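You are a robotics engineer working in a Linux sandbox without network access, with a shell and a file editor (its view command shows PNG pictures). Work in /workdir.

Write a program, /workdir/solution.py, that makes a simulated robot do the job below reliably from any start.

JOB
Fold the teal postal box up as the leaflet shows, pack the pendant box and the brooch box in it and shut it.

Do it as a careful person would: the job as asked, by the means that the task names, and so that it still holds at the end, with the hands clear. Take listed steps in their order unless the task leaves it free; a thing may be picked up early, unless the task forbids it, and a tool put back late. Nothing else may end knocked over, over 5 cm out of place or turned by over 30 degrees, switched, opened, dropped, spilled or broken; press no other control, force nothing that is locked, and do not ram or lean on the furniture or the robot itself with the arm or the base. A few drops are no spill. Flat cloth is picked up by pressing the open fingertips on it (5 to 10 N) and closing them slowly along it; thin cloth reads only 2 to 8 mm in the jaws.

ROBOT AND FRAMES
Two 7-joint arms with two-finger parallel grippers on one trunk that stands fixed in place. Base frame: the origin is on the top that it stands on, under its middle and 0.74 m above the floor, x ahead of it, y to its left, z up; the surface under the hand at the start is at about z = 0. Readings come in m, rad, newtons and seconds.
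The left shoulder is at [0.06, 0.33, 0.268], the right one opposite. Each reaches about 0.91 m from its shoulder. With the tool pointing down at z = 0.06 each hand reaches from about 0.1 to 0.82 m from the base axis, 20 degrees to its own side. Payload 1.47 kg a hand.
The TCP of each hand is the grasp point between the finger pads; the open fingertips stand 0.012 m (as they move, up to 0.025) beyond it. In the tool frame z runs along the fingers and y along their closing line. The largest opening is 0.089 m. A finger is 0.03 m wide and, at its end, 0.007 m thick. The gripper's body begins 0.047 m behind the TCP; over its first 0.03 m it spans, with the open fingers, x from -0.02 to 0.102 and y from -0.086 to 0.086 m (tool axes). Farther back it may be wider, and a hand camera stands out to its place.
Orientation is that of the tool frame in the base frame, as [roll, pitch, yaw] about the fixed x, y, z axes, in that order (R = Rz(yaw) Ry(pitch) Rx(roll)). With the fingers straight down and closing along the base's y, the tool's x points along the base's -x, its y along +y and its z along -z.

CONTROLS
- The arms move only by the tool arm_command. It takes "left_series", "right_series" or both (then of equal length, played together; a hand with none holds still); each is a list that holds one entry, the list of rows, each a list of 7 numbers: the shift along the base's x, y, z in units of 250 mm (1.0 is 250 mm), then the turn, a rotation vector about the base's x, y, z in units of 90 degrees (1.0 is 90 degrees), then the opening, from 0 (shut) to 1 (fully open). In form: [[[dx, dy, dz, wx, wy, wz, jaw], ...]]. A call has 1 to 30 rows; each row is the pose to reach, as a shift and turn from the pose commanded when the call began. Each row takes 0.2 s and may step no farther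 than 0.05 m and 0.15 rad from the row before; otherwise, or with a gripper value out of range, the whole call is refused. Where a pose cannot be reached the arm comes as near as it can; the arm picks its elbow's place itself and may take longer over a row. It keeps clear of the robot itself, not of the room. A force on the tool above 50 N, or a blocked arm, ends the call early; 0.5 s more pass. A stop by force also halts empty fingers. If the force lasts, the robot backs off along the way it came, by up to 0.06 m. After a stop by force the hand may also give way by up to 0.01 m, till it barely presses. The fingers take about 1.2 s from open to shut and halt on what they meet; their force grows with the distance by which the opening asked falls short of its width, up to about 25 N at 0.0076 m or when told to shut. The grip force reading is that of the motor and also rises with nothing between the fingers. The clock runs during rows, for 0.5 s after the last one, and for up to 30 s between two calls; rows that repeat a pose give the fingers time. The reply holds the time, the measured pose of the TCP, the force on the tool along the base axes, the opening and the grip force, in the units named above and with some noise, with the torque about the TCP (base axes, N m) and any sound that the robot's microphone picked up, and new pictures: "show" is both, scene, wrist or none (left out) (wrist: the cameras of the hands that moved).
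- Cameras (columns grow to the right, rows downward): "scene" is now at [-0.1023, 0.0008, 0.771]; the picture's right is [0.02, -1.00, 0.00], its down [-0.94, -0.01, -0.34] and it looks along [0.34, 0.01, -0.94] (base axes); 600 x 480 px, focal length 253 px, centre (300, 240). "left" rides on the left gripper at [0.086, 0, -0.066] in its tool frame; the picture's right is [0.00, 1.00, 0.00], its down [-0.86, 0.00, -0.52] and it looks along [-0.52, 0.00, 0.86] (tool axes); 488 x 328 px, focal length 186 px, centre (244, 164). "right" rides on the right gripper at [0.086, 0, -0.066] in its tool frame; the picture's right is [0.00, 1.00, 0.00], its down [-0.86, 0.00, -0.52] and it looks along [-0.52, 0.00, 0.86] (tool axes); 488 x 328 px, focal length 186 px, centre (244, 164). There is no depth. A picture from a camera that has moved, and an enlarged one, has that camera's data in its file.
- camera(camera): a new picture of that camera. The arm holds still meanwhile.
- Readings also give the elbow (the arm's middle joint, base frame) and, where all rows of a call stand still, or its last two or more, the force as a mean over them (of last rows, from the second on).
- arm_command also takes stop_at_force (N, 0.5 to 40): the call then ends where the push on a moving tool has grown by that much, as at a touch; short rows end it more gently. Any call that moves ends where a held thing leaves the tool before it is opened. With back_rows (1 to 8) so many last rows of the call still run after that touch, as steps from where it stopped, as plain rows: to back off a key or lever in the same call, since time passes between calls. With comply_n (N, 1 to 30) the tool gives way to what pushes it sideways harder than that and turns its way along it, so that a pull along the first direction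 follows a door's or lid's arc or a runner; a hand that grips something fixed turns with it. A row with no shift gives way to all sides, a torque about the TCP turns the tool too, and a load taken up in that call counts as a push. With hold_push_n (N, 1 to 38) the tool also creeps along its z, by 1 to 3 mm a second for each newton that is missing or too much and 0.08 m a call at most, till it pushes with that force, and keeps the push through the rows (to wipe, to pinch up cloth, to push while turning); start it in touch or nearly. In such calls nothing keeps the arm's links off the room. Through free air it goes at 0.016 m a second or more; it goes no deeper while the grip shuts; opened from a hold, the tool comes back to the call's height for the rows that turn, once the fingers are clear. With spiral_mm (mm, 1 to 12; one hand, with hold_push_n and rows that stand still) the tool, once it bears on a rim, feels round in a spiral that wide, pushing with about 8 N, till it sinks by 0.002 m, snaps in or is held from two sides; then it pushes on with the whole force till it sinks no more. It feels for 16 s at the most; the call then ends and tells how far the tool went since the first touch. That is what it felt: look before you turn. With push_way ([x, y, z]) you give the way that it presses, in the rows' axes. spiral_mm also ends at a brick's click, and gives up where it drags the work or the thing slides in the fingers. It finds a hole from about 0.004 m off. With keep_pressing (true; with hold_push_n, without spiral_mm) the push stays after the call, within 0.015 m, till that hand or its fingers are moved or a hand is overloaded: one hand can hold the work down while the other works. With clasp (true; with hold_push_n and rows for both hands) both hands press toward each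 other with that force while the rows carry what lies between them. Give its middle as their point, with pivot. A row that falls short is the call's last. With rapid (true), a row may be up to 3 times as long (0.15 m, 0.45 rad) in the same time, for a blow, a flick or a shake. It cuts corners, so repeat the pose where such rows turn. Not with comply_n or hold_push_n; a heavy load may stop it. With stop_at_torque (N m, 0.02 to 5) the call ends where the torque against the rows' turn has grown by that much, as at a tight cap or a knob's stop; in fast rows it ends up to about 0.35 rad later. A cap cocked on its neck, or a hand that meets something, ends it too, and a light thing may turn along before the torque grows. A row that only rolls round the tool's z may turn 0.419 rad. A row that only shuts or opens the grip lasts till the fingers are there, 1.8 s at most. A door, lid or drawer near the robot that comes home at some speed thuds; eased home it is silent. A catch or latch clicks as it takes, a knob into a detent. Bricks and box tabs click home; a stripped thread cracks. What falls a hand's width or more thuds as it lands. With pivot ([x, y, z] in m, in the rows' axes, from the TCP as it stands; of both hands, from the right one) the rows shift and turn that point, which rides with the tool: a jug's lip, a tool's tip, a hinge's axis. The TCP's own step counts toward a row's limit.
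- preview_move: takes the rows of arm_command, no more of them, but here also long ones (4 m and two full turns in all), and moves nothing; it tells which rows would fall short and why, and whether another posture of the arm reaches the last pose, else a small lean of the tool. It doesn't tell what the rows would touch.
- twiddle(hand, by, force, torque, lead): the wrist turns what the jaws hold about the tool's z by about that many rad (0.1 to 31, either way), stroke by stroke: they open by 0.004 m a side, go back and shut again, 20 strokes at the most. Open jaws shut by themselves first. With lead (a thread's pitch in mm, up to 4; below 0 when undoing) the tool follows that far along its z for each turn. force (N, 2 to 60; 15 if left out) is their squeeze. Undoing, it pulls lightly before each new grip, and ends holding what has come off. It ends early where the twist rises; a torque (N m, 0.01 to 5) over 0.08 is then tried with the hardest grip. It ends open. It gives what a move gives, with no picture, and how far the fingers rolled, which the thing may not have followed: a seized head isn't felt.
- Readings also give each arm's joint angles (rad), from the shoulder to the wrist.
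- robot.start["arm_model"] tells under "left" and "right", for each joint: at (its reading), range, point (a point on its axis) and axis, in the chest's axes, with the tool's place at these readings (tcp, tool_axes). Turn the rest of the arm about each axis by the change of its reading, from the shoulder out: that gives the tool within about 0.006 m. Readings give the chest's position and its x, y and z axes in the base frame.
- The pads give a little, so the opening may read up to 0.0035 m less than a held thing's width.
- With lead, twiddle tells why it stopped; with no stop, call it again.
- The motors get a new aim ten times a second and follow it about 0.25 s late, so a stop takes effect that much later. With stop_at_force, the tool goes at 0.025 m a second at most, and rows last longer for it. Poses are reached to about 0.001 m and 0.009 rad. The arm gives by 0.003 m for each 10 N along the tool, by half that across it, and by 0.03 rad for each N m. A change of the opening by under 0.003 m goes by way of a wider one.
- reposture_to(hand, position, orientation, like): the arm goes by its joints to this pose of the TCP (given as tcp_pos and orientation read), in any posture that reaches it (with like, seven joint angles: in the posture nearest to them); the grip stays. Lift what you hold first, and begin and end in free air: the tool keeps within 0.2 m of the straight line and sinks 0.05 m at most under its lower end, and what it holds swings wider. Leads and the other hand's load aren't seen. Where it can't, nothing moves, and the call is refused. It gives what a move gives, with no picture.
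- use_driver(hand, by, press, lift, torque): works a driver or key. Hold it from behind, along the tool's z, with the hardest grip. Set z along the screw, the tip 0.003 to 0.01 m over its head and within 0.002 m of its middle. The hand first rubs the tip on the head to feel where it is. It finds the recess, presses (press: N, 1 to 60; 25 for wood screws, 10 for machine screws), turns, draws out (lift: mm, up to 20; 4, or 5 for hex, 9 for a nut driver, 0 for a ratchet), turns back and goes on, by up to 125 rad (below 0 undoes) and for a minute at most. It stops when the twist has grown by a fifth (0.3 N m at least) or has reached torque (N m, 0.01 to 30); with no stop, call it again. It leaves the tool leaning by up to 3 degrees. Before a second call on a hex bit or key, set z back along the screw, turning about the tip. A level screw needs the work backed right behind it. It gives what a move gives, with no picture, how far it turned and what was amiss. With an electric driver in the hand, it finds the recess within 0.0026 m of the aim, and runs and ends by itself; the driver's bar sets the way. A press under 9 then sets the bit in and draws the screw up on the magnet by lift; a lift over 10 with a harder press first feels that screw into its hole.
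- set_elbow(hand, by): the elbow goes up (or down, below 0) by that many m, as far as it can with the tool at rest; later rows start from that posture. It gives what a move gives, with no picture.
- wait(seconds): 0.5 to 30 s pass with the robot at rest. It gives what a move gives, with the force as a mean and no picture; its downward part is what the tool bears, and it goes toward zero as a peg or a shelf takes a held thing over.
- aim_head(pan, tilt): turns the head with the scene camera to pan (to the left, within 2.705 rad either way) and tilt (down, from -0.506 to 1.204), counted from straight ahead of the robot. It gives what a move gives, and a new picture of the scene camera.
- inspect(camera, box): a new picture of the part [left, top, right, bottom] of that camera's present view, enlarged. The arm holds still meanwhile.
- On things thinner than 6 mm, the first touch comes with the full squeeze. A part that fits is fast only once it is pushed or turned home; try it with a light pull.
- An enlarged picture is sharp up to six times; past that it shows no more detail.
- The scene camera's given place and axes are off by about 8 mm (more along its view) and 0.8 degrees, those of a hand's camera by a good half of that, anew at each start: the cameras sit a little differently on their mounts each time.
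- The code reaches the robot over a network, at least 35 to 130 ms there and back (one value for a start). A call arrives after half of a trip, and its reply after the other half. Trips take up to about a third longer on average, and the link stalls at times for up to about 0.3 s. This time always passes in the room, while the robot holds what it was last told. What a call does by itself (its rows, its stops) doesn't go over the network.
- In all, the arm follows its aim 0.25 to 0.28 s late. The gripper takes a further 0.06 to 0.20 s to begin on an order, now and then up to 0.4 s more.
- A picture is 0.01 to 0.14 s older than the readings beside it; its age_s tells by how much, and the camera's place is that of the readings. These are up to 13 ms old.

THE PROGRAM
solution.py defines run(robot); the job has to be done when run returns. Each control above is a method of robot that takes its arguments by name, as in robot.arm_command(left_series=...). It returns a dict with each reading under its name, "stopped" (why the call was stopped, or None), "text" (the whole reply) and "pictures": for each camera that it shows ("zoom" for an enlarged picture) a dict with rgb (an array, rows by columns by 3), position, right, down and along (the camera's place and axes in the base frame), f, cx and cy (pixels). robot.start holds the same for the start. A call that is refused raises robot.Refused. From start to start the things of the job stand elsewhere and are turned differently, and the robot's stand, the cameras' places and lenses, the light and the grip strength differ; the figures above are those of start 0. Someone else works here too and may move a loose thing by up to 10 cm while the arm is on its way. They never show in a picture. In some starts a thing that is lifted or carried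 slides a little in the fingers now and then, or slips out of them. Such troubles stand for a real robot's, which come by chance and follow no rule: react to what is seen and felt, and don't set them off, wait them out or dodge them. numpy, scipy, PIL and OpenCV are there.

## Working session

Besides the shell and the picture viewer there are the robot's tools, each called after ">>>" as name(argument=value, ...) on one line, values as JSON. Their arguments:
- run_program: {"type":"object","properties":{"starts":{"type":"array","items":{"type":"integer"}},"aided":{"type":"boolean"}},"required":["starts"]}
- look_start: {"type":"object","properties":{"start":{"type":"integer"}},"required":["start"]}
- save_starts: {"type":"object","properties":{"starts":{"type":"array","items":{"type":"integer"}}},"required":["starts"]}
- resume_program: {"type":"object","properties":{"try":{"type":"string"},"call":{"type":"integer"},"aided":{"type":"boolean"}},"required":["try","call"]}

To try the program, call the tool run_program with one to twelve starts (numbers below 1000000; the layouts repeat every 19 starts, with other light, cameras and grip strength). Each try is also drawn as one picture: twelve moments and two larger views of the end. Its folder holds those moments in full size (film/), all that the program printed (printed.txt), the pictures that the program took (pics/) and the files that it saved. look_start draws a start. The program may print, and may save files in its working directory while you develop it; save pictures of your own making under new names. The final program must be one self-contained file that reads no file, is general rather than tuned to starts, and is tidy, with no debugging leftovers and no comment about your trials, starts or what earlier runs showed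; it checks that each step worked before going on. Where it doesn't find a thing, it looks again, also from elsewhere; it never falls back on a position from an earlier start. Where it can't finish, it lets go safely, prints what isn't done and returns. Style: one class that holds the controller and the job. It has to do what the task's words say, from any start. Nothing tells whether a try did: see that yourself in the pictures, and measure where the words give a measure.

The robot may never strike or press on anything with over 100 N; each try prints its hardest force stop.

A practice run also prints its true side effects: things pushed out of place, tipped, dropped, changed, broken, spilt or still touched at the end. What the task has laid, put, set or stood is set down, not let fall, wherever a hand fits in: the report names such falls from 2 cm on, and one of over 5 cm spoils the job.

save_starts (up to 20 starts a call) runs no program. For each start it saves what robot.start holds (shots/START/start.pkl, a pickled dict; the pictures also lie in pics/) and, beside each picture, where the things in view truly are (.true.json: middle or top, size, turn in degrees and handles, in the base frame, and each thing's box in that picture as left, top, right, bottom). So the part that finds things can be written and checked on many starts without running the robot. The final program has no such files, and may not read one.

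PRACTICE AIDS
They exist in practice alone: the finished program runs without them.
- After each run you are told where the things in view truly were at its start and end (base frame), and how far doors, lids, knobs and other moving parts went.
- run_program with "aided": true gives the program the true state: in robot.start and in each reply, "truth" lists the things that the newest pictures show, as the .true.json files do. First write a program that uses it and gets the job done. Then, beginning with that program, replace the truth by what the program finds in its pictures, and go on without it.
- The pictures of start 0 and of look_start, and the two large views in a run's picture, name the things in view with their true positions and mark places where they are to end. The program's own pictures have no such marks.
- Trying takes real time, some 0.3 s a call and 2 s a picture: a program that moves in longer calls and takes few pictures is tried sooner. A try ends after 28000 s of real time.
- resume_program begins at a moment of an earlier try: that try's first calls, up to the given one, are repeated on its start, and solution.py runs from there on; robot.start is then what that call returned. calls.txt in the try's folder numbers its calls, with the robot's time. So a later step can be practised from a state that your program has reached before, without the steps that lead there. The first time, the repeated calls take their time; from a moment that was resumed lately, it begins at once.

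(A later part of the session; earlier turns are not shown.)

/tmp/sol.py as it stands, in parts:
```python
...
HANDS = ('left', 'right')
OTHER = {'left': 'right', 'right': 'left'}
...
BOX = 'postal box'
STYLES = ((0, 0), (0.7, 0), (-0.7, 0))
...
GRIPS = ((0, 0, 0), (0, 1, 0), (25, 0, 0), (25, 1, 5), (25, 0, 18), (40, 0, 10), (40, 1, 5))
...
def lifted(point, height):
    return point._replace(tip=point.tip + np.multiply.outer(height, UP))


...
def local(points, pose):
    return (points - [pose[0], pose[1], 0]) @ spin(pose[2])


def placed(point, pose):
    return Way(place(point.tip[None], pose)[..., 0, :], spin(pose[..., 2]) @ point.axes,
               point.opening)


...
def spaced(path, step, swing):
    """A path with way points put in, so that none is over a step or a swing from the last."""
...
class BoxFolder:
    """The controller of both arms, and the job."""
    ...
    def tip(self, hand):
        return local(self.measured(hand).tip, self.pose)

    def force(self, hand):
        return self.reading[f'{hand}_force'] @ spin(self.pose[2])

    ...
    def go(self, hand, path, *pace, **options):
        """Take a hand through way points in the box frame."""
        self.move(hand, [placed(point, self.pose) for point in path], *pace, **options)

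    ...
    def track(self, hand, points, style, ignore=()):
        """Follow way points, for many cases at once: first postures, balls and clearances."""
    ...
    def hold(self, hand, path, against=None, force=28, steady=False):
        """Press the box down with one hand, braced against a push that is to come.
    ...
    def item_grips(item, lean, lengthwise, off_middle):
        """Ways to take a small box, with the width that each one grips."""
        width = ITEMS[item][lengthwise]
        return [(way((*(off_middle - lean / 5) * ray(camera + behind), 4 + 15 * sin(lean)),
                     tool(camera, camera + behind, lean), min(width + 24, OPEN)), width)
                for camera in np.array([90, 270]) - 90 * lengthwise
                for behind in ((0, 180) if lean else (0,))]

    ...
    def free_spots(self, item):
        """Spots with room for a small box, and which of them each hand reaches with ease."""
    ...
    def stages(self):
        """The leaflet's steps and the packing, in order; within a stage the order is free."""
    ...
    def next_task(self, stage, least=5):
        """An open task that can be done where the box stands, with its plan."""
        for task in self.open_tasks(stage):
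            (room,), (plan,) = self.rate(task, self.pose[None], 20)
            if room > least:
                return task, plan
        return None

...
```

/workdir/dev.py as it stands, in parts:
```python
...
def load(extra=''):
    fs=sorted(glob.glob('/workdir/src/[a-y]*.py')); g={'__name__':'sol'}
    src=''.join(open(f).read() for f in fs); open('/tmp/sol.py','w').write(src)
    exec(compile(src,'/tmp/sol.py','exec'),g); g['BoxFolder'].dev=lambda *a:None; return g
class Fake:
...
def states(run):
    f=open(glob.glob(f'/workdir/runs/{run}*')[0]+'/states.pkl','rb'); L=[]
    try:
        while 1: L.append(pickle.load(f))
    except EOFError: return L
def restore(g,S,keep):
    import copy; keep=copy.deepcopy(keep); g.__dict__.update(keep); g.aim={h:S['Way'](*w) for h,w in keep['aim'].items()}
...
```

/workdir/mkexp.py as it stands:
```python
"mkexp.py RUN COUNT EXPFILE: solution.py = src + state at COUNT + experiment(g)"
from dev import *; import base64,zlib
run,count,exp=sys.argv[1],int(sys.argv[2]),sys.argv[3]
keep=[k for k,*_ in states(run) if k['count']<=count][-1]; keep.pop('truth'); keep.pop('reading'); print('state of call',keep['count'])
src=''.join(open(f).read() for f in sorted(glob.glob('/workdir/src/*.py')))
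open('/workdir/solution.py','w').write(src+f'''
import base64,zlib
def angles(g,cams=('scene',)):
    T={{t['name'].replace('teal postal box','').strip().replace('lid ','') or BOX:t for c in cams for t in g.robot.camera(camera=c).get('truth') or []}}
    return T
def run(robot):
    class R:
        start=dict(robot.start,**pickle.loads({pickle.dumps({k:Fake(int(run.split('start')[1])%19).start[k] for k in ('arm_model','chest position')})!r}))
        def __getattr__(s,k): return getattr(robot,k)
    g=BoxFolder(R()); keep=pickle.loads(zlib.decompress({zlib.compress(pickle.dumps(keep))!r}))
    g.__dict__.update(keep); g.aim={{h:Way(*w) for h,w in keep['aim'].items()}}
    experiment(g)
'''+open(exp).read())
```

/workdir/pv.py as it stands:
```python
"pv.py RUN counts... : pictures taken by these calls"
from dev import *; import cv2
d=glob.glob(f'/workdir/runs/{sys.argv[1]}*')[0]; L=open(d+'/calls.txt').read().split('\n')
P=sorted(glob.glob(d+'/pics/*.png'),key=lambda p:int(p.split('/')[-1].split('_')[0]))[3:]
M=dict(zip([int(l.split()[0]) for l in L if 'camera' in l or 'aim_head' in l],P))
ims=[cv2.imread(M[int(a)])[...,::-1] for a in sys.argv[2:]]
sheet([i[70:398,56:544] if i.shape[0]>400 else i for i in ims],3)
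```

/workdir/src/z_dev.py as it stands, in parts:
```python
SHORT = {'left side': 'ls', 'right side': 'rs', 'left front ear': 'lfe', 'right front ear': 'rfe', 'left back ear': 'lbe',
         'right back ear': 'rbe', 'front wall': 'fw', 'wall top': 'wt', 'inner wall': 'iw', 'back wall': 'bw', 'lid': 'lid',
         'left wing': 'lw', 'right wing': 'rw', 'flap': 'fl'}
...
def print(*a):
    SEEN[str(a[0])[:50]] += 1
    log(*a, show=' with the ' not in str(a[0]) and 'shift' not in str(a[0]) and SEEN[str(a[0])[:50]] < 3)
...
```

```bash
cd /workdir && awk '$1>=618 && $1<=640' runs/075_start24/trace.txt | cut -c1-150; echo; tail -12 runs/075_start19/trace.txt | cut -c1-150
```

```text
620 l [ 25.4 -69.9 129.6] w50 [ 0.3 -0.2 -0.4] [ 0.4 -0.3  0.3] 0.61 -0.78 0.01 3.04 0.76 0.67 1.65
621 l [ 25.  -70.1  51.8] w50 [0.2 0.3 0.1] [ 0.2 -0.1 -0.5] 0.85 -0.40 -0.12 3.03 1.29 0.36 1.13
622 l [ 24.9 -70.6  44.3] w50 [ 2.  -1.5  4.5] [0.8 0.3 0. ] 0.87 -0.35 -0.13 3.01 1.37 0.36 1.04
623 l [ 25.  -69.6  44.4] w51 [ 2.3 -1.7  8.2] [ 1.1  0.2 -0.8] 0.88 -0.35 -0.14 3.01 1.38 0.36 1.04
624 l [ 23.5 -69.2  43.4] w51 [-1.1 -0.6  8.2] [-0.1  0.   0.1] 0.88 -0.34 -0.14 3.00 1.40 0.36 1.01
625 l [ 22.7 -68.9  42.8] w50 [ 0.1 -2.4 11.5] [-0.8  0.9 -0.6] 0.88 -0.33 -0.14 3.00 1.42 0.36 0.99
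626 l [ 22.6 -68.7  42.5] w50 [-0.1 -1.9 14.5] [-0.1 -0.8 -0.5] 0.88 -0.32 -0.15 3.00 1.44 0.36 0.97
627 l [ 22.  -67.7  40.1] w53 [ 2.2 -4.  27.3] [ 0.4 -0.6 -0.4] 0.88 -0.30 -0.16 2.98 1.46 0.38 0.93
628 l [ 22.2 -67.8  40.3] w52 [ 1.5 -3.8 21.4] [-0.5  0.1  0.1] 0.88 -0.30 -0.15 2.99 1.46 0.37 0.93
629 r [-47.9 160.   97.3] w89 [ 2.  -3.6 21.4] [-0.  -0.3 -0.6] 0.42 -0.32 0.02 2.81 0.86 0.61 -0.29
630 r [-48.1 -18.6 115.9] w89 [ 2.  -3.8 20.9] [0.6 2.  0.8] 0.54 -0.00 0.36 2.45 0.53 0.46 0.43
631 r [-47.8 -35.3  95.2] w89 [ 2.  -3.8 20.7] [0.  1.  0.6] 0.58 0.12 0.35 2.36 0.23 0.49 0.72
632 r [-48.3 -21.1  78. ] w56 [ 1.6 -3.2 20.6] [ 0.8 -1.4  1.5] 0.69 0.24 0.29 2.14 -0.15 0.84 1.07
633 r [-49.4 -28.   72.9] w70 [-0.7 -1.1  0.7] [-1.6 -0.8  1.7] 0.61 0.20 0.34 2.25 -0.05 0.65 0.97
635 r [-49.2 -30.3 109.2] w70 [-0.6 -0.1  1.2] [-0.8  0.7  0.9] 0.60 0.12 0.35 2.23 0.01 0.73 0.93
636 l [ 21.3 -69.3 130.8] w55 [-1.3 -2.5 -2. ] [0.5 2.1 2.3] 0.58 -0.76 0.01 3.03 0.81 0.68 1.60

664 r [-24.2 -72.1  43.4] w52 [ 1.1 -0.2 -0.2] [-4.6 -0.8 19.6] -0.30 -0.29 -0.01 2.92 0.60 0.94 0.56
665 r [-23.9 -72.4  43.1] w52 [-0.1 -0.5 -0.4] [-3.  -0.2 22.8] -0.30 -0.29 -0.01 2.91 0.60 0.94 0.56
666 l [ 48.1 159.7  97.8] w89 [0.5 0.1 0.7] [-3.5 -1.1 22.6] 1.21 -0.05 -0.10 2.64 0.96 0.13 0.41
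667 l [ 48.3 -19.4 116.5] w89 [-1.2  1.5  1.5] [-3.5 -1.3 21.6] 1.24 0.40 -0.13 1.95 0.29 0.46 1.10
668 l [ 47.8 -35.4  95.5] w89 [0.4 1.1 1.1] [-2.7 -1.1 21.1] 1.26 0.53 -0.17 1.76 0.23 0.63 1.19
669 l [ 48.4 -21.6  78.3] w57 [-0.9 -2.1  1.9] [-3.3 -1.7 20.7] 1.27 0.72 -0.20 1.39 0.13 1.12 1.28
670 l [ 48.4 -57.2  52.3] w57 [-0.4  1.2  0.8] [-0.7 -1.  20.9] 1.24 0.67 -0.14 1.62 0.21 0.68 1.22
671 l [ 48.  -63.1  52.7] w57 [0.6 0.1 0. ] [-2.4 -0.9 20.4] 1.24 0.68 -0.14 1.60 0.21 0.68 1.22
676 l [ 48.4 -63.6  67.9] w57 [0.4 0.9 0.4] [-3.2 -1.6 21.1] 1.24 0.66 -0.14 1.59 0.20 0.71 1.22
677 l [110.8 -49.4 110.4] w57 [ 0.7 -0.2 -0.2] [-1.9 -0.6 21.8] 1.14 0.60 -0.15 1.55 0.21 0.81 1.12
678 l [111.  -49.2 110.1] w63 [ 0.  -0.3  0. ] [-1.3 -1.2 21.8] 1.14 0.61 -0.15 1.55 0.21 0.81 1.12
679 r [-26.4 -71.  128.1] w56 [-0.2 -0.1 -0.3] [-0.2 -0.1 -1. ] -0.35 -0.60 -0.02 2.85 0.47 1.26 0.75
```

```bash
cd /workdir && grep -n STOP runs/075_start24/log.txt | cut -c1-120; for r in "715 726" "804 816" "670 690" "758 778" "826 846" "856 876"; do set -- $r; awk -v a=$1 -v b=$2 '$1>=a && $1<=b' runs/075_start24/trace.txt | cut -c1-80 | tail -9; echo; done
```

```text
16:   STOP 87 stopped in row 6 (right hand): the held thing left the tool; the comma [0.5, 0.1, 0.4] [0.1, 0.4, -0.2]
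56:   STOP 354 stopped in row 6 (right hand): the held thing left the tool; the comma [-2.4, 4.8, 27.2] [0.3, 1.4, 2.4]
57:   STOP 356 stopped in row 1 (right hand): the held thing left the tool; the comma [-2.3, 4.9, 27.4] [0.6, 1.9, 0.8]
58:   STOP 358 stopped in row 1 (right hand): the held thing left the tool; the comma [-2.9, 5.1, 27.0] [-2.3, 1.7, 1.1]
59:   STOP 361 stopped in row 1 (right hand): the held thing left the tool; the comma [-0.2, 0.6, 2.4] [0.7, -0.1, -0.6]
80:   STOP 529 stopped in row 1 (left hand): the held thing left the tool; the comman [-0.3, 1.1, 0.9] [-0.7, -0.2, -0.3
98:   STOP 633 stopped in row 23 (right hand): the force on the tool passed its limit [0.7, 1.1, 0.7] [1.6, 0.8, 1.7]
115:   STOP 724 stopped in row 20 (right hand): the force on the tool passed its limit [-0.2, 1.8, 3.4] [-1.5, -4.1, 4.7
133:   STOP 814 stopped in row 23 (right hand): the force on the tool passed its limit [-1.3, 2.4, 5.7] [-1.9, -2.6, 4.8
717 l [ 24.3 -69.4  44.6] w50 [ 1.2 -0.4  5.6] [ 1.  -0.5  0.4] 0.87 -0.27 -0.14
718 l [ 24.2 -69.2  44.7] w51 [ 0.5 -2.3  8.9] [-0.2  0.4 -1.5] 0.87 -0.27 -0.14
719 l [ 24.1 -69.2  44.3] w51 [ 2.3 -2.2 10.7] [ 0.1  0.7 -0.1] 0.87 -0.27 -0.15
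720 l [ 23.1 -68.7  44.2] w51 [ 2.1 -4.2 17.1] [0.2 1.  0.4] 0.87 -0.26 -0.15 2.
721 l [ 22.9 -68.6  44.1] w51 [ 2.8 -5.4 21.3] [ 0.1  0.5 -0.3] 0.87 -0.26 -0.15
722 l [ 22.9 -68.5  44.1] w51 [ 4.2 -5.4 21.4] [-0.3 -0.4  0.1] 0.87 -0.26 -0.15
723 r [-47.6  84.2 131.9] w88 [ 3.3 -5.2 20.8] [ 0.2 -0.3  0.4] 0.58 -0.27 0.02 
724 r [-54.6 -22.7 116.1] w89 [ 0.2 -1.8  3.4] [1.6 4.1 4.7] 0.69 0.07 0.18 2.31
726 r [-54.9 -23.5 116. ] w89 [ 0.7 -1.4  4.2] [-0.1  2.1  4.2] 0.69 0.07 0.18 2

807 l [ 24.7 -70.2  44.5] w50 [ 1.  -0.3  7.3] [-0.  -0.4 -0.1] 0.56 -0.01 -0.02
808 l [ 24.5 -70.1  44.3] w50 [ 2.3 -0.7 11.3] [-0.4 -0.2  0.6] 0.56 -0.00 -0.02
809 l [ 24.  -70.1  44.1] w52 [ 3.7 -1.  16.6] [-0.3  0.3  0. ] 0.55 0.00 -0.02 
810 l [ 23.9 -70.1  44. ] w52 [ 4.9 -0.2 18.2] [-0.2 -0.7  0.1] 0.55 0.00 -0.02 
811 l [ 23.  -70.2  43.8] w52 [ 5.8 -1.7 23.3] [-0.  -0.8 -0.5] 0.55 0.01 -0.03 
812 l [ 23.1 -70.3  43.8] w51 [ 5.1 -2.7 20.7] [ 0.4  0.9 -0.1] 0.55 0.01 -0.02 
813 r [-48.   98.2 130.6] w88 [ 3.8 -2.4 21. ] [ 0.7 -0.2  0.1] 0.72 -0.71 -0.01
814 r [-56.9 -21.3 119.9] w89 [ 2.3 -1.5  5.7] [0.5 3.2 4.8] 0.64 -0.09 0.16 2.5
816 r [-57.  -22.  120.2] w89 [-1.3 -1.8  5.4] [0.  0.6 2.7] 0.65 -0.10 0.16 2.5

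678 r [ 48.1 -15.9  99.8] w88 [ 3.5 -4.5 20.8] [-0.3  0.7  1.1] 1.80 -0.14 -0.84
679 r [ 48.1 -35.5  94.4] w88 [ 2.8 -4.3 20.6] [-0.3 -0.3  1.1] 1.84 -0.04 -0.82
680 r [ 48.3 -21.2  77.8] w56 [ 3.1 -4.1 20.6] [0.  0.  0.3] 1.82 0.11 -0.75 2.3
681 r [ 48.8 -57.7  51.7] w56 [ 3.4 -4.4 21.5] [0.1 0.6 0.7] 1.72 0.15 -0.63 2.4
682 r [ 47.6 -62.4  51.8] w56 [ 2.  -4.7 22.9] [-0.4 -1.1 -0.5] 1.71 0.15 -0.62 
687 r [ 47.9 -62.5  66.8] w56 [ 2.5 -2.8 21.9] [ 1.  -0.2 -0.1] 1.72 0.10 -0.64 
688 r [109.  -48.3 110.1] w56 [ 2.  -3.5 20.8] [ 0.8  0.3 -0.3] 1.72 -0.21 -0.57
689 r [109.  -49.1 110.5] w62 [ 2.1 -2.9 22.1] [-0.   0.5  0.3] 1.72 -0.20 -0.58
690 l [-24.7 -70.  129.8] w56 [-0.2  0.1  0.5] [ 0.4 -0.4  0.6] 0.57 -0.48 -0.01

766 r [-49.    3.3 107.7] w88 [ 4.7 -1.3 22.1] [-0.1  0.7  1.3] 0.83 -0.09 0.04 
767 r [-48.8 -35.4  94.4] w88 [ 5.1 -2.8 22.1] [-0.2 -0.4  0.3] 0.83 0.07 0.06 2
768 r [-48.3 -21.   77.9] w56 [ 5.1 -1.5 21.3] [ 0.1  0.6 -0.3] 0.87 0.21 0.04 2
769 r [-47.8 -57.4  51.9] w56 [ 3.5 -2.1 21.4] [ 0.7 -0.7 -0.6] 0.80 0.22 0.10 2
770 r [-48.4 -62.6  52. ] w56 [ 3.4 -2.7 21.8] [-0.8  0.2  0.7] 0.79 0.23 0.11 2
775 r [-48.3 -62.7  66.8] w56 [ 3.6 -1.8 23.1] [-0.6 -0.4  0.2] 0.79 0.20 0.11 2
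776 r [-109.4  -49.3  110. ] w56 [ 3.5 -2.8 20.7] [ 0.1 -0.7 -1. ] 0.70 0.14 0.0
777 r [-109.1  -49.6  109.8] w62 [ 3.6 -2.8 20.4] [ 0.3 -0.6  0.1] 0.70 0.14 0.0
778 l [ 25.7 -70.4 127.7] w56 [-0.3  0.4  0.5] [ 0.7  0.1 -0.5] 0.44 -0.43 0.01 

834 r [-48.9  13.8 112.6] w88 [ 3.8 -1.3 20.9] [-0.1 -1.3  5.9] -0.07 -0.22 0.89
835 r [-47.7 -35.1  94.8] w88 [ 5.  -3.  21.5] [-0.4  0.2  1.4] -0.16 0.11 0.99 
836 r [-48.4 -21.1  77.4] w56 [ 4.8 -0.9 20.9] [ 1.   0.  -0.4] -0.01 0.31 0.90 
837 r [-48.4 -57.4  52.2] w56 [ 4.5 -2.6 23.2] [-0.3 -0.2 -0.9] -0.04 0.34 0.87 
838 r [-48.5 -61.7  52.4] w56 [ 3.1 -2.1 23.4] [ 0.5 -1.3  0.6] -0.06 0.35 0.88 
843 r [-48.5 -61.7  67.5] w56 [ 3.3 -2.2 22.4] [ 1.2 -0.7  0.8] -0.10 0.31 0.94 
844 r [-109.3  -48.1  110.2] w56 [ 2.6 -2.1 22.2] [-0.7  0.3  0.8] -0.30 0.26 1.
845 r [-110.2  -49.   110.6] w62 [ 2.  -2.4 20.5] [-0.1 -0.4  0. ] -0.29 0.27 1.
846 l [ 24.7 -70.7 126.8] w56 [ 0.1 -0.6  0.4] [0.1 0.  0.3] 0.48 -0.34 -0.00 2.

864 r [-48.1 108.1 123.3] w88 [ 3.8 -0.6 21.3] [-0.7  0.2  0.1] 0.63 -0.52 -0.02
865 r [-48.3 -35.7  94.9] w89 [ 2.9 -2.1 21.2] [ 0.5 -0.4  1.2] 0.61 0.07 0.23 2
866 r [-48.6 -21.   77.6] w56 [ 2.2 -2.8 22. ] [0.1 0.7 0.2] 0.66 0.20 0.20 2.19
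867 r [-49.3 -54.3  57. ] w58 [ 4.2 -3.3 22.3] [-0.6  7.5 11.1] 0.60 0.20 0.25 2
868 r [-49.6 -60.5  57.5] w58 [ 3.1 -3.1 21.7] [ 0.2  7.5 11.8] 0.59 0.21 0.25 2
873 r [-47.6 -62.4  67.5] w56 [ 3.6 -4.3 22.2] [-0.3  0.1 -0.2] 0.59 0.18 0.27 2
874 r [-109.8  -49.1  109.5] w56 [ 3.2 -2.8 20.6] [-0.1 -0.7 -0.5] 0.49 0.14 0.2
875 r [-110.1  -49.6  109.5] w62 [ 3.2 -2.3 20.2] [-0.4  0.1  0.8] 0.49 0.14 0.2
876 l [ 26.6 -70.1 128.5] w55 [ 0.6 -0.2  1. ] [-0.2 -0.6 -0.2] 0.47 -0.34 0.02 
```

```bash
cd /workdir && for d in runs/07[0125]*; do echo -n "$(basename $d) "; awk '/ w8[89] /{if(p ~ /\] w5[0-9] /) print p} {p=$0}' $d/trace.txt | grep -E "\-(6|7)[0-9]\.[0-9 ] +4[0-9]\." | cut -c1-78 | tr '\n' '|'; echo; done
```

```text
070_start10 645 l [ 24.4 -72.5  42.9] w51 [ 2.  -0.2 22.5] [ 0.5 -0.3 -0.6]|
070_start11 595 l [-23.4 -72.3  42.5] w51 [-3.4 -2.4 22.4] [ 0.3 -0.2 -0.5]|622 l [-23.  -71.7  42.7] w52 [-3.4 -1.4 20.6] [-0.2  0.4 -0.8]|648 l [-22.7 -71.9  42.2] w52 [-4.4 -1.3 23.5] [ 0.1  0.7 -0.3]|
070_start2 613 r [-23.7 -72.1  43.2] w51 [0.1 0.3 0.4] [-2.3 -1.8 20.5]|641 r [-22.5 -73.2  42.4] w51 [-0.1 -0.4  0.3] [-4.4 -1.5 22.8]|667 r [-23.  -73.2  42.4] w52 [-0.1  0.1 -0.1] [-3.9 -1.4 22.7]|696 r [-22.7 -72.3  42.9] w52 [ 0.7 -0.3 -0.6] [-2.1 -0.7 21.8]|
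070_start9 580 l [-23.3 -68.6  43.8] w51 [-3.4 -3.5 21.6] [-0.4 -0.7 -0.1]|608 l [-23.7 -68.   44.3] w52 [-4.2 -2.8 22.1] [-0.5 -0.6  0.6]|639 r [ 22.8 -70.4  44. ] w52 [ 0.2 -0.4  0.5] [ 3.  -1.4 21.6]|
071_start12 576 r [-23.4 -69.9  45.7] w52 [-0.4 -0.   0.2] [-5.7 -2.  21.1]|
071_start13 554 l [ 22.9 -67.9  44.5] w51 [ 4.5 -3.8 21.3] [ 0.2  0.4 -1.3]|
071_start14 
071_start16 634 r [-22.2 -74.1  41.2] w52 [0.6 0.1 0.6] [-2.5 -3.  24.2]|
072_start0 776 l [ 23.8 -69.7  43. ] w52 [ 6.5 -2.2 23.5] [0.8 0.2 0.1]|
072_start1 571 l [ 23.5 -72.9  41.8] w53 [ 3.3 -2.1 22.2] [ 0.7 -0.7  0.2]|
072_start14 634 l [ 24.2 -73.3  41.3] w52 [ 1.4 -1.7 22. ] [-1.3  1.2 -0.5]|
072_start17 567 l [ 22.7 -73.9  40.9] w52 [ 1.7 -2.2 19.9] [ 0.8 -0.1  1. ]|
072_start18 549 r [-22.3 -70.8  43. ] w52 [ 0.6 -0.   0.3] [-5.5 -1.1 21.3]|
072_start3 623 r [-21.9 -71.8  43.2] w51 [-0.   0.2  0.2] [-3.9 -2.2 20.1]|
075_start19 665 r [-23.9 -72.4  43.1] w52 [-0.1 -0.5 -0.4] [-3.  -0.2 22.8] -0.30 -0.29 -0|
075_start21 674 r [-23.1 -73.8  41.3] w52 [0.6 0.6 0.5] [-3.3 -1.5 22.6] -0.17 -0.05 0.00 |
075_start23 739 l [ 23.8 -72.1  41.9] w52 [ 2.4 -0.  22.2] [-0.2  0.3  0.3] -0.42 -0.38 0.|
075_start24 628 l [ 22.2 -67.8  40.3] w52 [ 1.5 -3.8 21.4] [-0.5  0.1  0.1] 0.88 -0.30 -0.|677 l [-26.4 -68.2  44.4] w51 [ 4.  -4.2 24. ] [-0.4  0.4  0.1] 0.74 -0.12 -0.|722 l [ 22.9 -68.5  44.1] w51 [ 4.2 -5.4 21.4] [-0.3 -0.4  0.1] 0.87 -0.26 -0.|765 l [ 23.3 -70.2  44.1] w51 [ 4.2 -1.5 21.9] [-0.5 -0.5 -0.5] 0.52 -0.12 -0.|812 l [ 23.1 -70.3  43.8] w51 [ 5.1 -2.7 20.7] [ 0.4  0.9 -0.1] 0.55 0.01 -0.0|833 l [ 23.4 -70.2  43.6] w51 [ 4.2 -1.2 22.3] [-0.4  0.2 -0.2] 0.54 -0.06 -0.|863 l [ 22.7 -70.1  43.9] w51 [ 4.8 -1.4 23.5] [-0.6  0.3  1.1] 0.53 -0.05 -0.|
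075_start25 
075_start26 
075_start27 665 r [-23.3 -72.4  43.1] w52 [ 0.5 -0.7 -0.3] [-3.2 -0.6 21.5] -0.04 -0.39 -0|
075_start28 825 l [-25.3 -69.2  42.8] w52 [-2.4 -6.6 20. ] [-0.1 -0.1 -0.6] 1.09 0.31 -0.1|
```

```bash
cd /workdir && python pv.py 075_start24 617 618 619 637 638 639
```

```text
(no output)
```

View /workdir/pics/a.png

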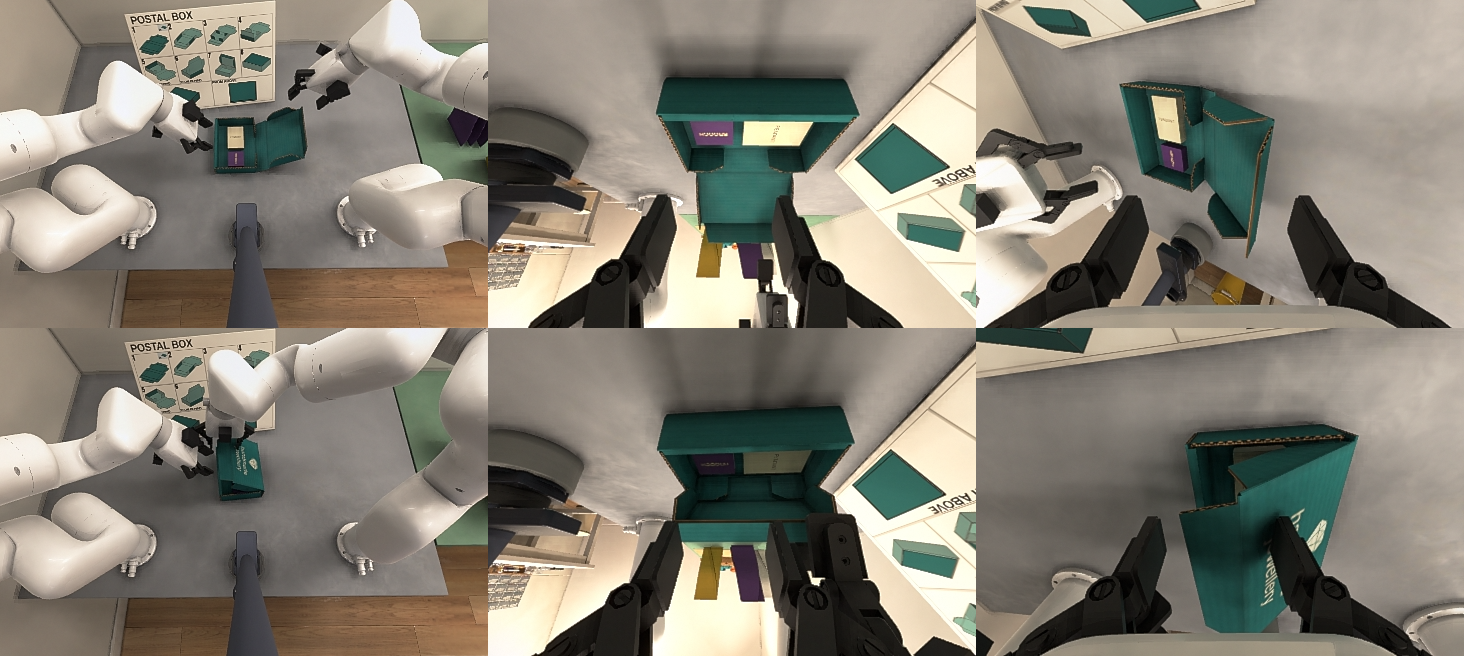

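```bash
cd /workdir && cat > exp_a.py <<'E'
def show(g,tag,pics=False):
    T=angles(g,('scene','left','right') if pics else ('scene',))
    b=T.get(BOX)
    builtins.print(tag,' '.join(f"{SHORT[k]}={t['now']:.0f}" for k,t in T.items() if k in SHORT and SHORT[k] in 'wt iw fw bw lid fl lw rw lbe rbe'.split()),
       b and local(np.array(b['centre'])*1000,g.pose)[:2], g.tip('left'),g.tip('right'),g.force('left'),g.force('right'))
def experiment(g):
    show(g,'start',True)
    task,plan=g.next_task(g.stages()[-1]); hand=plan.hand
    entry,over,bend,guide=plan.option.act.args[0]
    g.hold(OTHER[hand],plan.option.hold,force=22,steady=True); show(g,'held',True)
    g.go(hand,entry,20,rest=2); g.go(hand,over,8); show(g,'over',True)
    g.go(hand,bend,3,2,rest=2); show(g,'bent',True)
    pts=spaced([bend[-1],*guide],2.5,2)
    for i in range(6,len(pts),6):
        try: g.go(hand,pts[i-5:i+1],2.5,2,stop_at_force=25)
        except Setback as e: builtins.print(e); show(g,'stop',True); break
        show(g,f'g{i}',i>=30)
E
export OMP_NUM_THREADS=1; python mkexp.py 075_start24 619 exp_a.py
```

```text
state of call 619
```

>>> resume_program(try="075_start24", call=619, aided=true)

```text
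start 24: the program crashed; ended at 1111 s after 13 calls; force stops 0; side effects: none; picture: runs/076_start24/film.png
truly, at the start (base frame, m): teal postal box middle [0.14, 0.089, 0.002], turned -80.0 degrees; pendant box middle [0.26, 0.307, 0.009], turned -58.0 degrees; teal postal box inside top [0.142, 0.089, 0.003], turned -80.0 degrees; brooch box middle [0.055, -0.207, 0.009], turned 90.0 degrees; postal box leaflet middle [0.537, 0.116, 0.133], turned -83.0 degrees; teal postal box right lid wing middle [0.326, 0.021, 0.002], turned to 0.0 degrees (shut 90.0, open 0.0); teal postal box lid flap middle [0.382, 0.131, 0.002], turned to 0.0 degrees (shut 90.0, open 0.0); teal postal box lid middle [0.306, 0.118, 0.002], turned to -0.0 degrees (shut 90.0, open 0.0); teal postal box left lid wing middle [0.292, 0.216, 0.002], turned to 0.0 degrees (shut 90.0, open 0.0); teal postal box right back ear middle [0.244, -0.003, 0.002], turned to 0.0 degrees (shut 90.0, open 0.0); teal postal box back wall middle [0.226, 0.104, 0.002], turned to -0.0 degrees (shut 90.0, open 0.0); teal postal box left back ear middle [0.207, 0.211, 0.002], turned to 0.0 degrees (shut 90.0, open 0.0); teal postal box right side middle [0.159, -0.018, 0.002], turned to 0.0 degrees (shut 90.0, open 0.0)
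truly, at the end (base frame, m): teal postal box middle [0.136, 0.002, 0.002], turned -78.0 degrees; pendant box middle [0.316, 0.033, 0.012], turned -89.0 degrees; teal postal box inside top [0.138, 0.003, 0.003], turned -78.0 degrees; brooch box middle [0.241, 0.032, 0.012], turned -179.0 degrees; teal postal box left lid wing middle [0.282, 0.135, 0.002], turned to 0.1 degrees (shut 90.0, open 0.0); teal postal box left back ear middle [0.197, 0.127, 0.002], turned to 0.0 degrees (shut 90.0, open 0.0); teal postal box lid middle [0.3, 0.038, 0.002], turned to 0.0 degrees (shut 90.0, open 0.0); teal postal box back wall middle [0.221, 0.021, 0.002], turned to -0.0 degrees (shut 90.0, open 0.0); teal postal box lid flap middle [0.376, 0.055, 0.002], turned to 0.1 degrees (shut 90.0, open 0.0); teal postal box left side middle [0.113, 0.109, 0.002], turned to -0.0 degrees (shut 90.0, open 0.0); teal postal box right lid wing middle [0.324, -0.058, 0.002], turned to 0.0 degrees (shut 90.0, open 0.0); teal postal box right back ear middle [0.243, -0.086, 0.002], turned to -0.0 degrees (shut 90.0, open 0.0); teal postal box left front ear middle [0.025, 0.09, 0.002], turned to 0.1 degrees (shut 90.0, open 0.0); teal postal box right side middle [0.159, -0.104, 0.002], turned to 0.1 degrees (shut 90.0, open 0.0); teal postal box front wall middle [0.051, -0.016, 0.002], turned to 0.1 degrees (shut 90.0, open 0.0); teal postal box wall top middle [0.026, -0.021, 0.002], turned to -0.0 degrees (shut 90.0, open 0.0)
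truly, parts that move: teal postal box right lid wing turns from 90 (shut) to 0 (open) degrees: 0 at the start, -0.1 to 0.5 on the way, 0 at the end; teal postal box lid flap turns from 90 (shut) to 0 (open) degrees: 0 at the start, 0 to 0.1 on the way, 0.1 at the end; teal postal box lid turns from 90 (shut) to 0 (open) degrees: -0 at the start, -0.1 to 0.7 on the way, 0 at the end; teal postal box left lid wing turns from 90 (shut) to 0 (open) degrees: 0 at the start, 0 to 0.5 on the way, 0.1 at the end; teal postal box right back ear turns from 90 (shut) to 0 (open) degrees: 0 at the start, 0 to 0.6 on the way, -0 at the end; teal postal box back wall turns from 90 (shut) to 0 (open) degrees: -0 at the start, -0.2 to 0.3 on the way, -0 at the end; teal postal box left back ear turns from 90 (shut) to 0 (open) degrees: 0 at the start, 0 to 0.3 on the way, 0 at the end; teal postal box right side turns from 90 (shut) to 0 (open) degrees: 0 at the start, -0.1 to 0.2 on the way, 0.1 at the end
start lw=0 lbe=0 lid=0 bw=-0 fl=0 rw=0 rbe=-0 fw=0 [147.9  26.9] [ 25.4 -71.  131.9] [-48.2 189.3 185.6] [ 0.3 -0.4 -0.8] [-0.5 -0.6 -0.1]
Traceback (most recent call last):
  File "solution.py", line 2049, in run
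    experiment(g)
    ~~~~~~~~~~^^^
  File "solution.py", line 2059, in experiment
    g.hold(OTHER[hand],plan.option.hold,force=22,steady=True); show(g,'held',True)
    ~~~~~~^^^^^^^^^^^^^^^^^^^^^^^^^^^^^^^^^^^^^^^^^^^^^^^^^^^
  File "solution.py", line 1210, in hold
    raise Setback(f'the {hand} hand does not hold the box down')
<run_path>.Setback: the left hand does not hold the box down
```

```bash
cd /workdir; sed -n '/set the body down/,$p' runs/075_start25/log.txt | cut -c1-150 | head -60; sed -n 1,16p runs/075_start25/log.txt | cut -c1-150
```

```text
set the body down with the left hand
   [562] postal  q0.81 281,456,-156 tilt35 err -0.3 1.7 -0.4 reared
   [571] postal  q0.73 281,457,-156 err 0.6 0.2 0.7
pack the pendant box with the left hand
   [577] postal  q0.76 282,456,-157 err 0.3 1.0 0.4
   [581] postal  q0.74 281,456,-157 err 0.3 0.9 0.3
  setback: no hand can take the pendant box where it is to go
pack the pendant box with the left hand
   [586] postal  q0.75 282,456,-157 err 0.1 1.0 0.3
   [590] postal  q0.72 282,456,-157 err 0.1 0.8 0.1
  setback: no hand can take the pendant box where it is to go
pack the pendant box with the left hand
   [596] postal  q0.79 283,457,-157 err -1.2 1.0 0.1
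   [600] postal  q0.77 283,456,-157 err -1.3 1.2 -0.0
  setback: no hand can take the pendant box where it is to go
pack the pendant box with the left hand
   [608] postal  q0.66 283,456,-157 err -1.0 1.4 -0.0
   [612] postal  q0.68 283,456,-157 err -1.0 1.6 -0.0
  setback: no hand can take the pendant box where it is to go
   shift from [ 283.  456. -157.] to [408. 331. -47.]
   [620] postal  q0.73 281,456,-156 err 0.8 0.9 0.7
   [629] postal  q0.74 409,330,-47 err 1.2 0.3 0.3 fl=59(52)
pack the pendant box with the left hand
   [634] postal  q0.72 409,331,-47 err 0.4 0.9 -0.3
   [638] postal  q0.72 409,331,-47 err 0.3 0.9 -0.3
  setback: no hand can take the pendant box where it is to go
pack the pendant box with the left hand
   [643] postal  q0.74 409,332,-47 err 0.2 1.0 -0.2
   [647] postal  q0.73 409,331,-47 err 0.3 1.0 -0.3
  setback: no hand can take the pendant box where it is to go
pack the pendant box with the left hand
   [653] postal  q0.72 410,331,-47 err 1.2 1.0 0.1
   [657] postal  q0.72 410,331,-47 err 1.1 1.1 0.1
  setback: no hand can take the pendant box where it is to go
pack the pendant box with the left hand
   [664] postal  q0.73 410,331,-47 err 1.0 1.2 0.1
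   [668] postal  q0.73 410,331,-47 err 1.2 1.1 0.1
  setback: no hand can take the pendant box where it is to go
   shift from [410. 331. -47.] to [385. 306. -37.]
   [675] postal  q0.72 410,331,-47 err 0.8 1.5 -0.1
   [684] postal  q0.75 386,305,-37 err 0.8 1.6 -0.2
pack the pendant box with the left hand
   [691] postal  q0.78 387,305,-37 err 1.2 1.3 -0.5
   [695] postal  q0.78 386,305,-37 err 1.2 1.1 -0.4
  setback: no hand can take the pendant box where it is to go
pack the pendant box with the left hand
   [700] postal  q0.78 387,305,-37 err 1.3 1.2 -0.5
   [704] postal  q0.76 387,305,-37 err 1.3 1.2 -0.4
  setback: no hand can take the pendant box where it is to go
pack the pendant box with the left hand
   [710] postal  q0.75 386,305,-38 err 0.1 1.2 -0.6
   [714] postal  q0.74 385,306,-38 err -0.1 1.1 -0.7
  setback: no hand can take the pendant box where it is to go
pack the pendant box with the left hand
   [720] postal  q0.75 386,305,-38 err 1.0 1.3 -0.6
   [724] postal  q0.73 386,305,-38 err 1.0 1.3 -0.6
  setback: no hand can take the pendant box where it is to go
   [725] brooch  q0.91 758,244,44 err 5.7 -3.9 -0.9
   [725] pendant q1.00 758,401,89 err 8.6 0.8 -0.9
   shift from [386. 305. -38.] to [361. 280. -38.]
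   [1] postal  q0.79 256,304,215 err 5.8 5.8 0.5
   [1] pendant q0.81 476,510,92 err -4.6 -6.1 -0.6
   [1] brooch  q0.77 204,-5,36 err 0.9 -9.4 1.1
   LEAFLET 2 [ 499.   26. -144.] est err [4.5 7.7] 1.1
   [35] calibra q0.88 258,312,215 err -0.4 1.2 -0.1
   [36] pendant q0.99 487,518,93 err 5.9 2.4 -0.5
   [41] pendant q0.79 482,516,92 err 0.7 0.1 -0.9
   [52] pendant q0.75 750,401,91 err 0.8 0.8 0.7
   [53] brooch  q1.00 203,1,36 err 0.2 -2.5 1.4
   [60] brooch  q0.75 203,5,35 err 0.4 1.1 0.4
   [72] brooch  q0.79 752,249,45 err 0.4 1.4 0.2
fold the left side with the left hand
   [81] postal  q0.79 258,313,215 err -0.9 0.5 -0.2
      peek ls=136
   [108] postal  q0.86 258,312,215 err -0.1 0.4 -0.0 ls=79(81)
fold the left side with the left hand
```

```bash
cd /workdir && sed -n 1,32p runs/075_start26/log.txt | cut -c1-150; awk '$1>=38 && $1<=75' runs/075_start26/trace.txt | cut -c1-90
```

```text
   [1] postal  q0.83 195,-32,108 err -6.5 -25.7 -0.7
   [1] pendant q0.99 194,-242,100 err 26.5 -0.8 0.1
   [1] brooch  q1.00 285,188,27 err 34.2 5.6 -0.2
   tight 2 right -19 9 [ 443.  -338.4  285. ]
   tight 3 right -19 9 [ 443.  -338.4  285.1]
   [36] calibra q0.87 168,-35,109 err -0.2 0.2 -0.5
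   [37] pendant q0.99 168,-243,100 err 0.9 -1.7 -0.3
   [43] pendant q0.79 166,-243,99 err -1.2 -1.8 -0.9
   [49] pendant q0.62 72,-270,-74 err -2.7 -0.0 0.6
  setback: the fingers closed to 0 mm, not to 52 mm
   [50] pendant q0.91 75,-271,-75 err 0.2 -0.9 0.2
  setback: no hand can take the pendant box where it is to go
   [51] pendant q0.87 76,-271,-75 err 1.0 -0.9 0.1
  setback: no hand can take the pendant box where it is to go
   [52] pendant q0.93 75,-271,-74 err 0.4 -0.9 0.7
  setback: no hand can take the pendant box where it is to go
   [53] brooch  q0.95 256,183,27 err 4.8 0.6 -0.0
   [59] brooch  q0.75 251,183,26 err -0.2 1.3 -0.9
   [70] brooch  q0.75 251,499,44 err -0.5 1.5 -0.8
fold the left side with the right hand
   [77] postal  q0.83 168,-35,109 err -0.2 0.2 -0.4
      peek ls=138
   STOP 101 stopped in row 2 (left hand): the held thing left the tool; the comman [-0.9, 1.6, 5.2] [0.1, 0.9, -0.8]
   [106] postal  q0.88 168,-34,109 err 0.2 0.2 -0.4 ls=82
   shift from [168. -34. 109.] to [243.  66. 179.]
   [112] postal  q0.88 168,-35,109 err -0.3 0.6 -0.5
   [121] postal  q0.90 242,67,178 err 0.8 0.4 0.2
fold the right side with the right hand
   [136] postal  q0.71 243,67,178 err 0.7 -0.1 0.2
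      peek rs=138
   [162] postal  q0.80 240,67,178 err -0.0 0.3 -0.6 rs=81
fold the left front ear with the left hand
42 l [-197.    66.5  103.7] w76 [-0.3  0.3  0.7] [-0.3 -0.8  0.3] 1.34 0.49 0.06 1.70 -0.0
44 l [-197.3   67.2   30.2] w76 [-0.8  0.9  0. ] [ 0.1  0.5 -0.5] 1.37 0.60 0.02 1.75 -0.0
45 l [-196.    68.2    3.8] w76 [-1.  -0.3  0. ] [0.1 0.3 0.4] 1.37 0.65 0.02 1.75 -0.02 0
46 l [-196.8   68.2    4.5] w0 [0.  0.7 1.3] [ 0.6 -0.2  0.5] 1.37 0.64 0.02 1.75 -0.02 0.
47 l [-194.7   68.8  100.6] w25 [-0.1 -0.8 -0.1] [ 0.3 -0.   0. ] 1.36 0.47 0.03 1.71 -0.0
48 l [-195.4   68.9  100. ] w89 [-0.7  1.2  0.4] [ 0.2 -1.4  0.2] 1.36 0.49 0.03 1.72 -0.0
58 l [ 178.5 -151.2  104.1] w74 [-0.1 -0.1 -0.9] [-0.5 -0.   0.5] 0.64 -0.69 0.01 2.95 0.0
60 l [ 180.5 -147.4   29.9] w74 [ 0.1  0.2 -0.3] [ 0.9  0.2 -0.1] 0.65 -0.40 0.01 3.05 0.0
61 l [ 180.4 -148.1    3.8] w74 [0.  0.3 0.1] [ 0.3 -0.2 -0.3] 0.65 -0.26 0.01 3.06 0.01 0
62 l [ 181.1 -148.2    5.3] w49 [ 0.7 -0.   0.6] [-0.5  0.3 -0.3] 0.65 -0.30 0.01 3.06 0.0
63 l [ 480.9 -246.2   14.9] w49 [ 0.6 -0.4 -0.5] [-0.7  1.   0.8] -0.22 -0.35 -0.66 2.99 -
64 l [ 480.6 -246.3   14.8] w49 [ 0.2 -0.1  0.2] [0.1 0.6 0.1] -0.21 -0.35 -0.66 2.99 -0.4
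65 l [ 481.8 -246.6   13.7] w49 [ 0.1 -1.2 -0.2] [-0.7  0.2 -1. ] -0.21 -0.34 -0.66 2.99 -
66 l [ 481.8 -246.6    6. ] w49 [-0.5  0.7  0.3] [ 0.3  0.1 -0.1] -0.20 -0.29 -0.68 2.99 -
67 l [ 480.7 -246.4    3.6] w56 [-0.1  0.4  0.1] [ 0.3  0.7 -0.1] -0.19 -0.27 -0.68 3.00 -
68 l [ 482.  -247.6  100.9] w63 [0.8 0.1 0.4] [ 0.6 -0.6 -0.4] -0.26 -0.70 -0.53 2.90 -0.4
69 l [ 482.2 -247.6   99.8] w89 [-0.5  0.4  0.3] [-0.6  1.3  0.8] -0.26 -0.67 -0.55 2.92 -
```

```bash
cd /workdir && python pv.py 075_start26 37 43 49 50
```

```text
(no output)
```

View /workdir/pics/a.png

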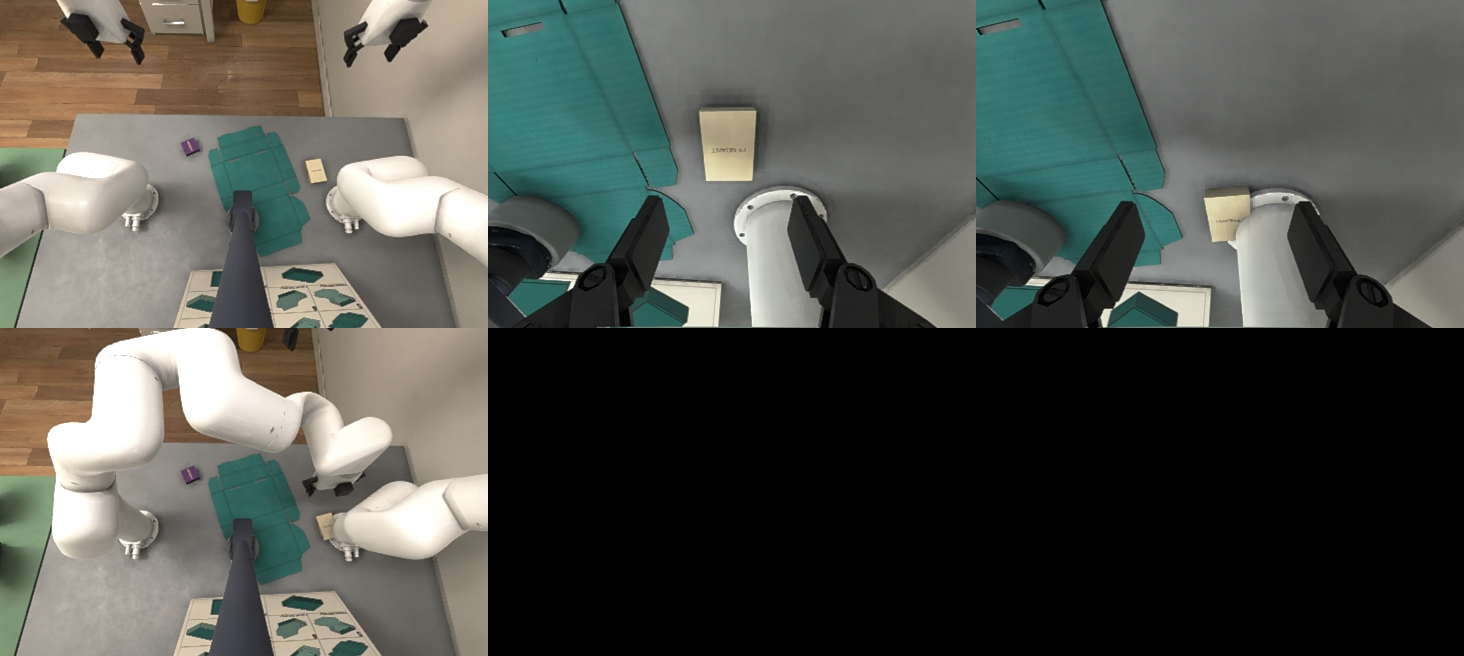

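```bash
cd /workdir && cat > t15.py <<'E'
from dev import *
S=load(); globals().update({k:v for k,v in S.items() if not k.startswith('__')})
run,count,item=sys.argv[1],int(sys.argv[2]),sys.argv[3]+' box'
g=BoxFolder(Fake(int(run.split('start')[1])%19))
keep=[k for k,*_ in states(run) if k['count']<=count][-1]; restore(g,S,keep)
print(g.poses)
start=g.poses[item]
for kind in GRIPS:
  for style in STYLES:
    out=[]
    for hand,(grip,width) in itertools.product(HANDS,g.item_grips(item,*kind)):
        pick=[placed(p,start[None]) for p in (lifted(grip,95),grip)]
        f,b,r=g.track(hand,pick,style,[item]); 
        if np.isfinite(r[0,0]): out.append((hand[0],r[0].round().tolist(),f[0].round(2).tolist()) if r.min()>0 else (hand[0],r[0].round().tolist()))
    print(kind,style,out)
spots,reached=g.free_spots(item); print(spots[reached.all(0)].tolist())
E
export OMP_NUM_THREADS=1; python t15.py 075_start25 577 pendant | cut -c1-260
```

```text
{'postal box': array([ 280.9,  456.6, -156.3]), 'pendant box': array([757.1, 400.8,  89.4]), 'brooch box': array([756.1, 244.9,  44.3])}
(0, 0, 0) (0, 0) [('l', [-7.0, -inf]), ('l', [4.0, 21.0], [-0.1, 0.99, 0.0, 0.86, 0.0, 1.29, -0.11])]
(0, 0, 0) (0.7, 0) [('l', [-8.0, -inf]), ('l', [-7.0, -inf])]
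(0, 0, 0) (-0.7, 0) [('l', [-7.0, -inf]), ('l', [-7.0, -inf])]
(0, 1, 0) (0, 0) [('l', [8.0, 19.0], [-0.1, 1.0, 0.0, 0.87, 0.0, 1.28, 1.46]), ('l', [8.0, 39.0], [-0.1, 1.0, 0.0, 0.87, 0.0, 1.28, -1.68])]
(0, 1, 0) (0.7, 0) [('l', [-3.0, -inf]), ('l', [-3.0, -inf])]
(0, 1, 0) (-0.7, 0) [('l', [-3.0, -inf]), ('l', [-3.0, -inf])]
(25, 0, 0) (0, 0) [('l', [13.0, 19.0], [-0.11, 0.63, 0.0, 1.64, 0.12, 0.44, 2.93]), ('l', [52.0, 53.0], [-0.11, 0.63, 0.0, 1.64, 0.12, 0.44, -0.21])]
(25, 0, 0) (0.7, 0) [('l', [33.0, 52.0], [-0.68, 0.77, 0.7, 1.6, -0.73, 0.56, -2.83]), ('l', [52.0, 53.0], [-0.68, 0.77, 0.7, 1.6, -0.73, 0.56, 0.31])]
(25, 0, 0) (-0.7, 0) [('l', [59.0, 52.0], [0.45, 0.77, -0.7, 1.59, 0.88, 0.62, 2.48]), ('l', [52.0, 53.0], [0.45, 0.77, -0.7, 1.59, 0.88, 0.62, -0.66])]
(25, 1, 5) (0, 0) [('l', [-13.0, -inf]), ('l', [31.0, 46.0], [0.04, 0.98, 0.0, 0.93, -0.46, 1.28, 1.75]), ('l', [30.0, 14.0], [0.04, 0.98, 0.0, 0.93, -0.46, 1.28, -1.39]), ('l', [-9.0, -inf])]
(25, 1, 5) (0.7, 0) [('l', [-243.0, -inf]), ('l', [13.0, 28.0], [-0.26, 1.09, 0.7, 0.88, -1.05, 1.47, 1.91]), ('l', [13.0, 14.0], [-0.26, 1.09, 0.7, 0.88, -1.05, 1.47, -1.23]), ('l', [-250.0, -inf])]
(25, 1, 5) (-0.7, 0) [('l', [36.0, 45.0], [0.37, 1.08, -0.7, 0.94, 0.18, 1.23, 1.5]), ('l', [36.0, 14.0], [0.37, 1.08, -0.7, 0.94, 0.18, 1.23, -1.65])]
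(25, 0, 18) (0, 0) [('l', [16.0, 23.0], [-0.11, 0.57, 0.0, 1.74, 0.13, 0.4, 2.91]), ('l', [65.0, 56.0], [-0.11, 0.57, 0.0, 1.74, 0.13, 0.4, -0.23])]
(25, 0, 18) (0.7, 0) [('l', [34.0, 52.0], [-0.71, 0.72, 0.7, 1.69, -0.72, 0.52, -2.82]), ('l', [65.0, 56.0], [-0.71, 0.72, 0.7, 1.69, -0.72, 0.52, 0.32])]
(25, 0, 18) (-0.7, 0) [('l', [72.0, 52.0], [0.47, 0.71, -0.7, 1.68, 0.88, 0.58, 2.46]), ('l', [65.0, 56.0], [0.47, 0.71, -0.7, 1.68, 0.88, 0.58, -0.68])]
(40, 0, 10) (0, 0) [('l', [65.0, 21.0], [-0.03, 0.58, 0.0, 1.84, 0.84, 0.03, 2.27]), ('l', [65.0, 43.0], [-0.03, 0.58, 0.0, 1.84, 0.84, 0.03, -0.87])]
(40, 0, 10) (0.7, 0) [('l', [71.0, 21.0], [-0.8, 0.75, 0.7, 1.78, -1.28, 0.2, -2.35]), ('l', [71.0, 28.0], [-0.8, 0.75, 0.7, 1.78, -1.28, 0.2, 0.79])]
(40, 0, 10) (-0.7, 0) [('l', [71.0, 22.0], [0.54, 0.72, -0.7, 1.76, 1.48, 0.36, 1.93]), ('l', [71.0, 52.0], [0.54, 0.72, -0.7, 1.76, 1.48, 0.36, -1.21])]
(40, 1, 5) (0, 0) [('l', [13.0, 10.0], [0.12, 1.05, 0.0, 0.88, -0.71, 1.37, 1.89]), ('l', [13.0, -15.0])]
(40, 1, 5) (0.7, 0) [('l', [-2.0, -inf]), ('l', [-2.0, -inf])]
(40, 1, 5) (-0.7, 0) [('l', [28.0, 24.0], [0.43, 1.14, -0.7, 0.92, -0.08, 1.25, 1.66]), ('l', [28.0, -15.0])]
[]
```

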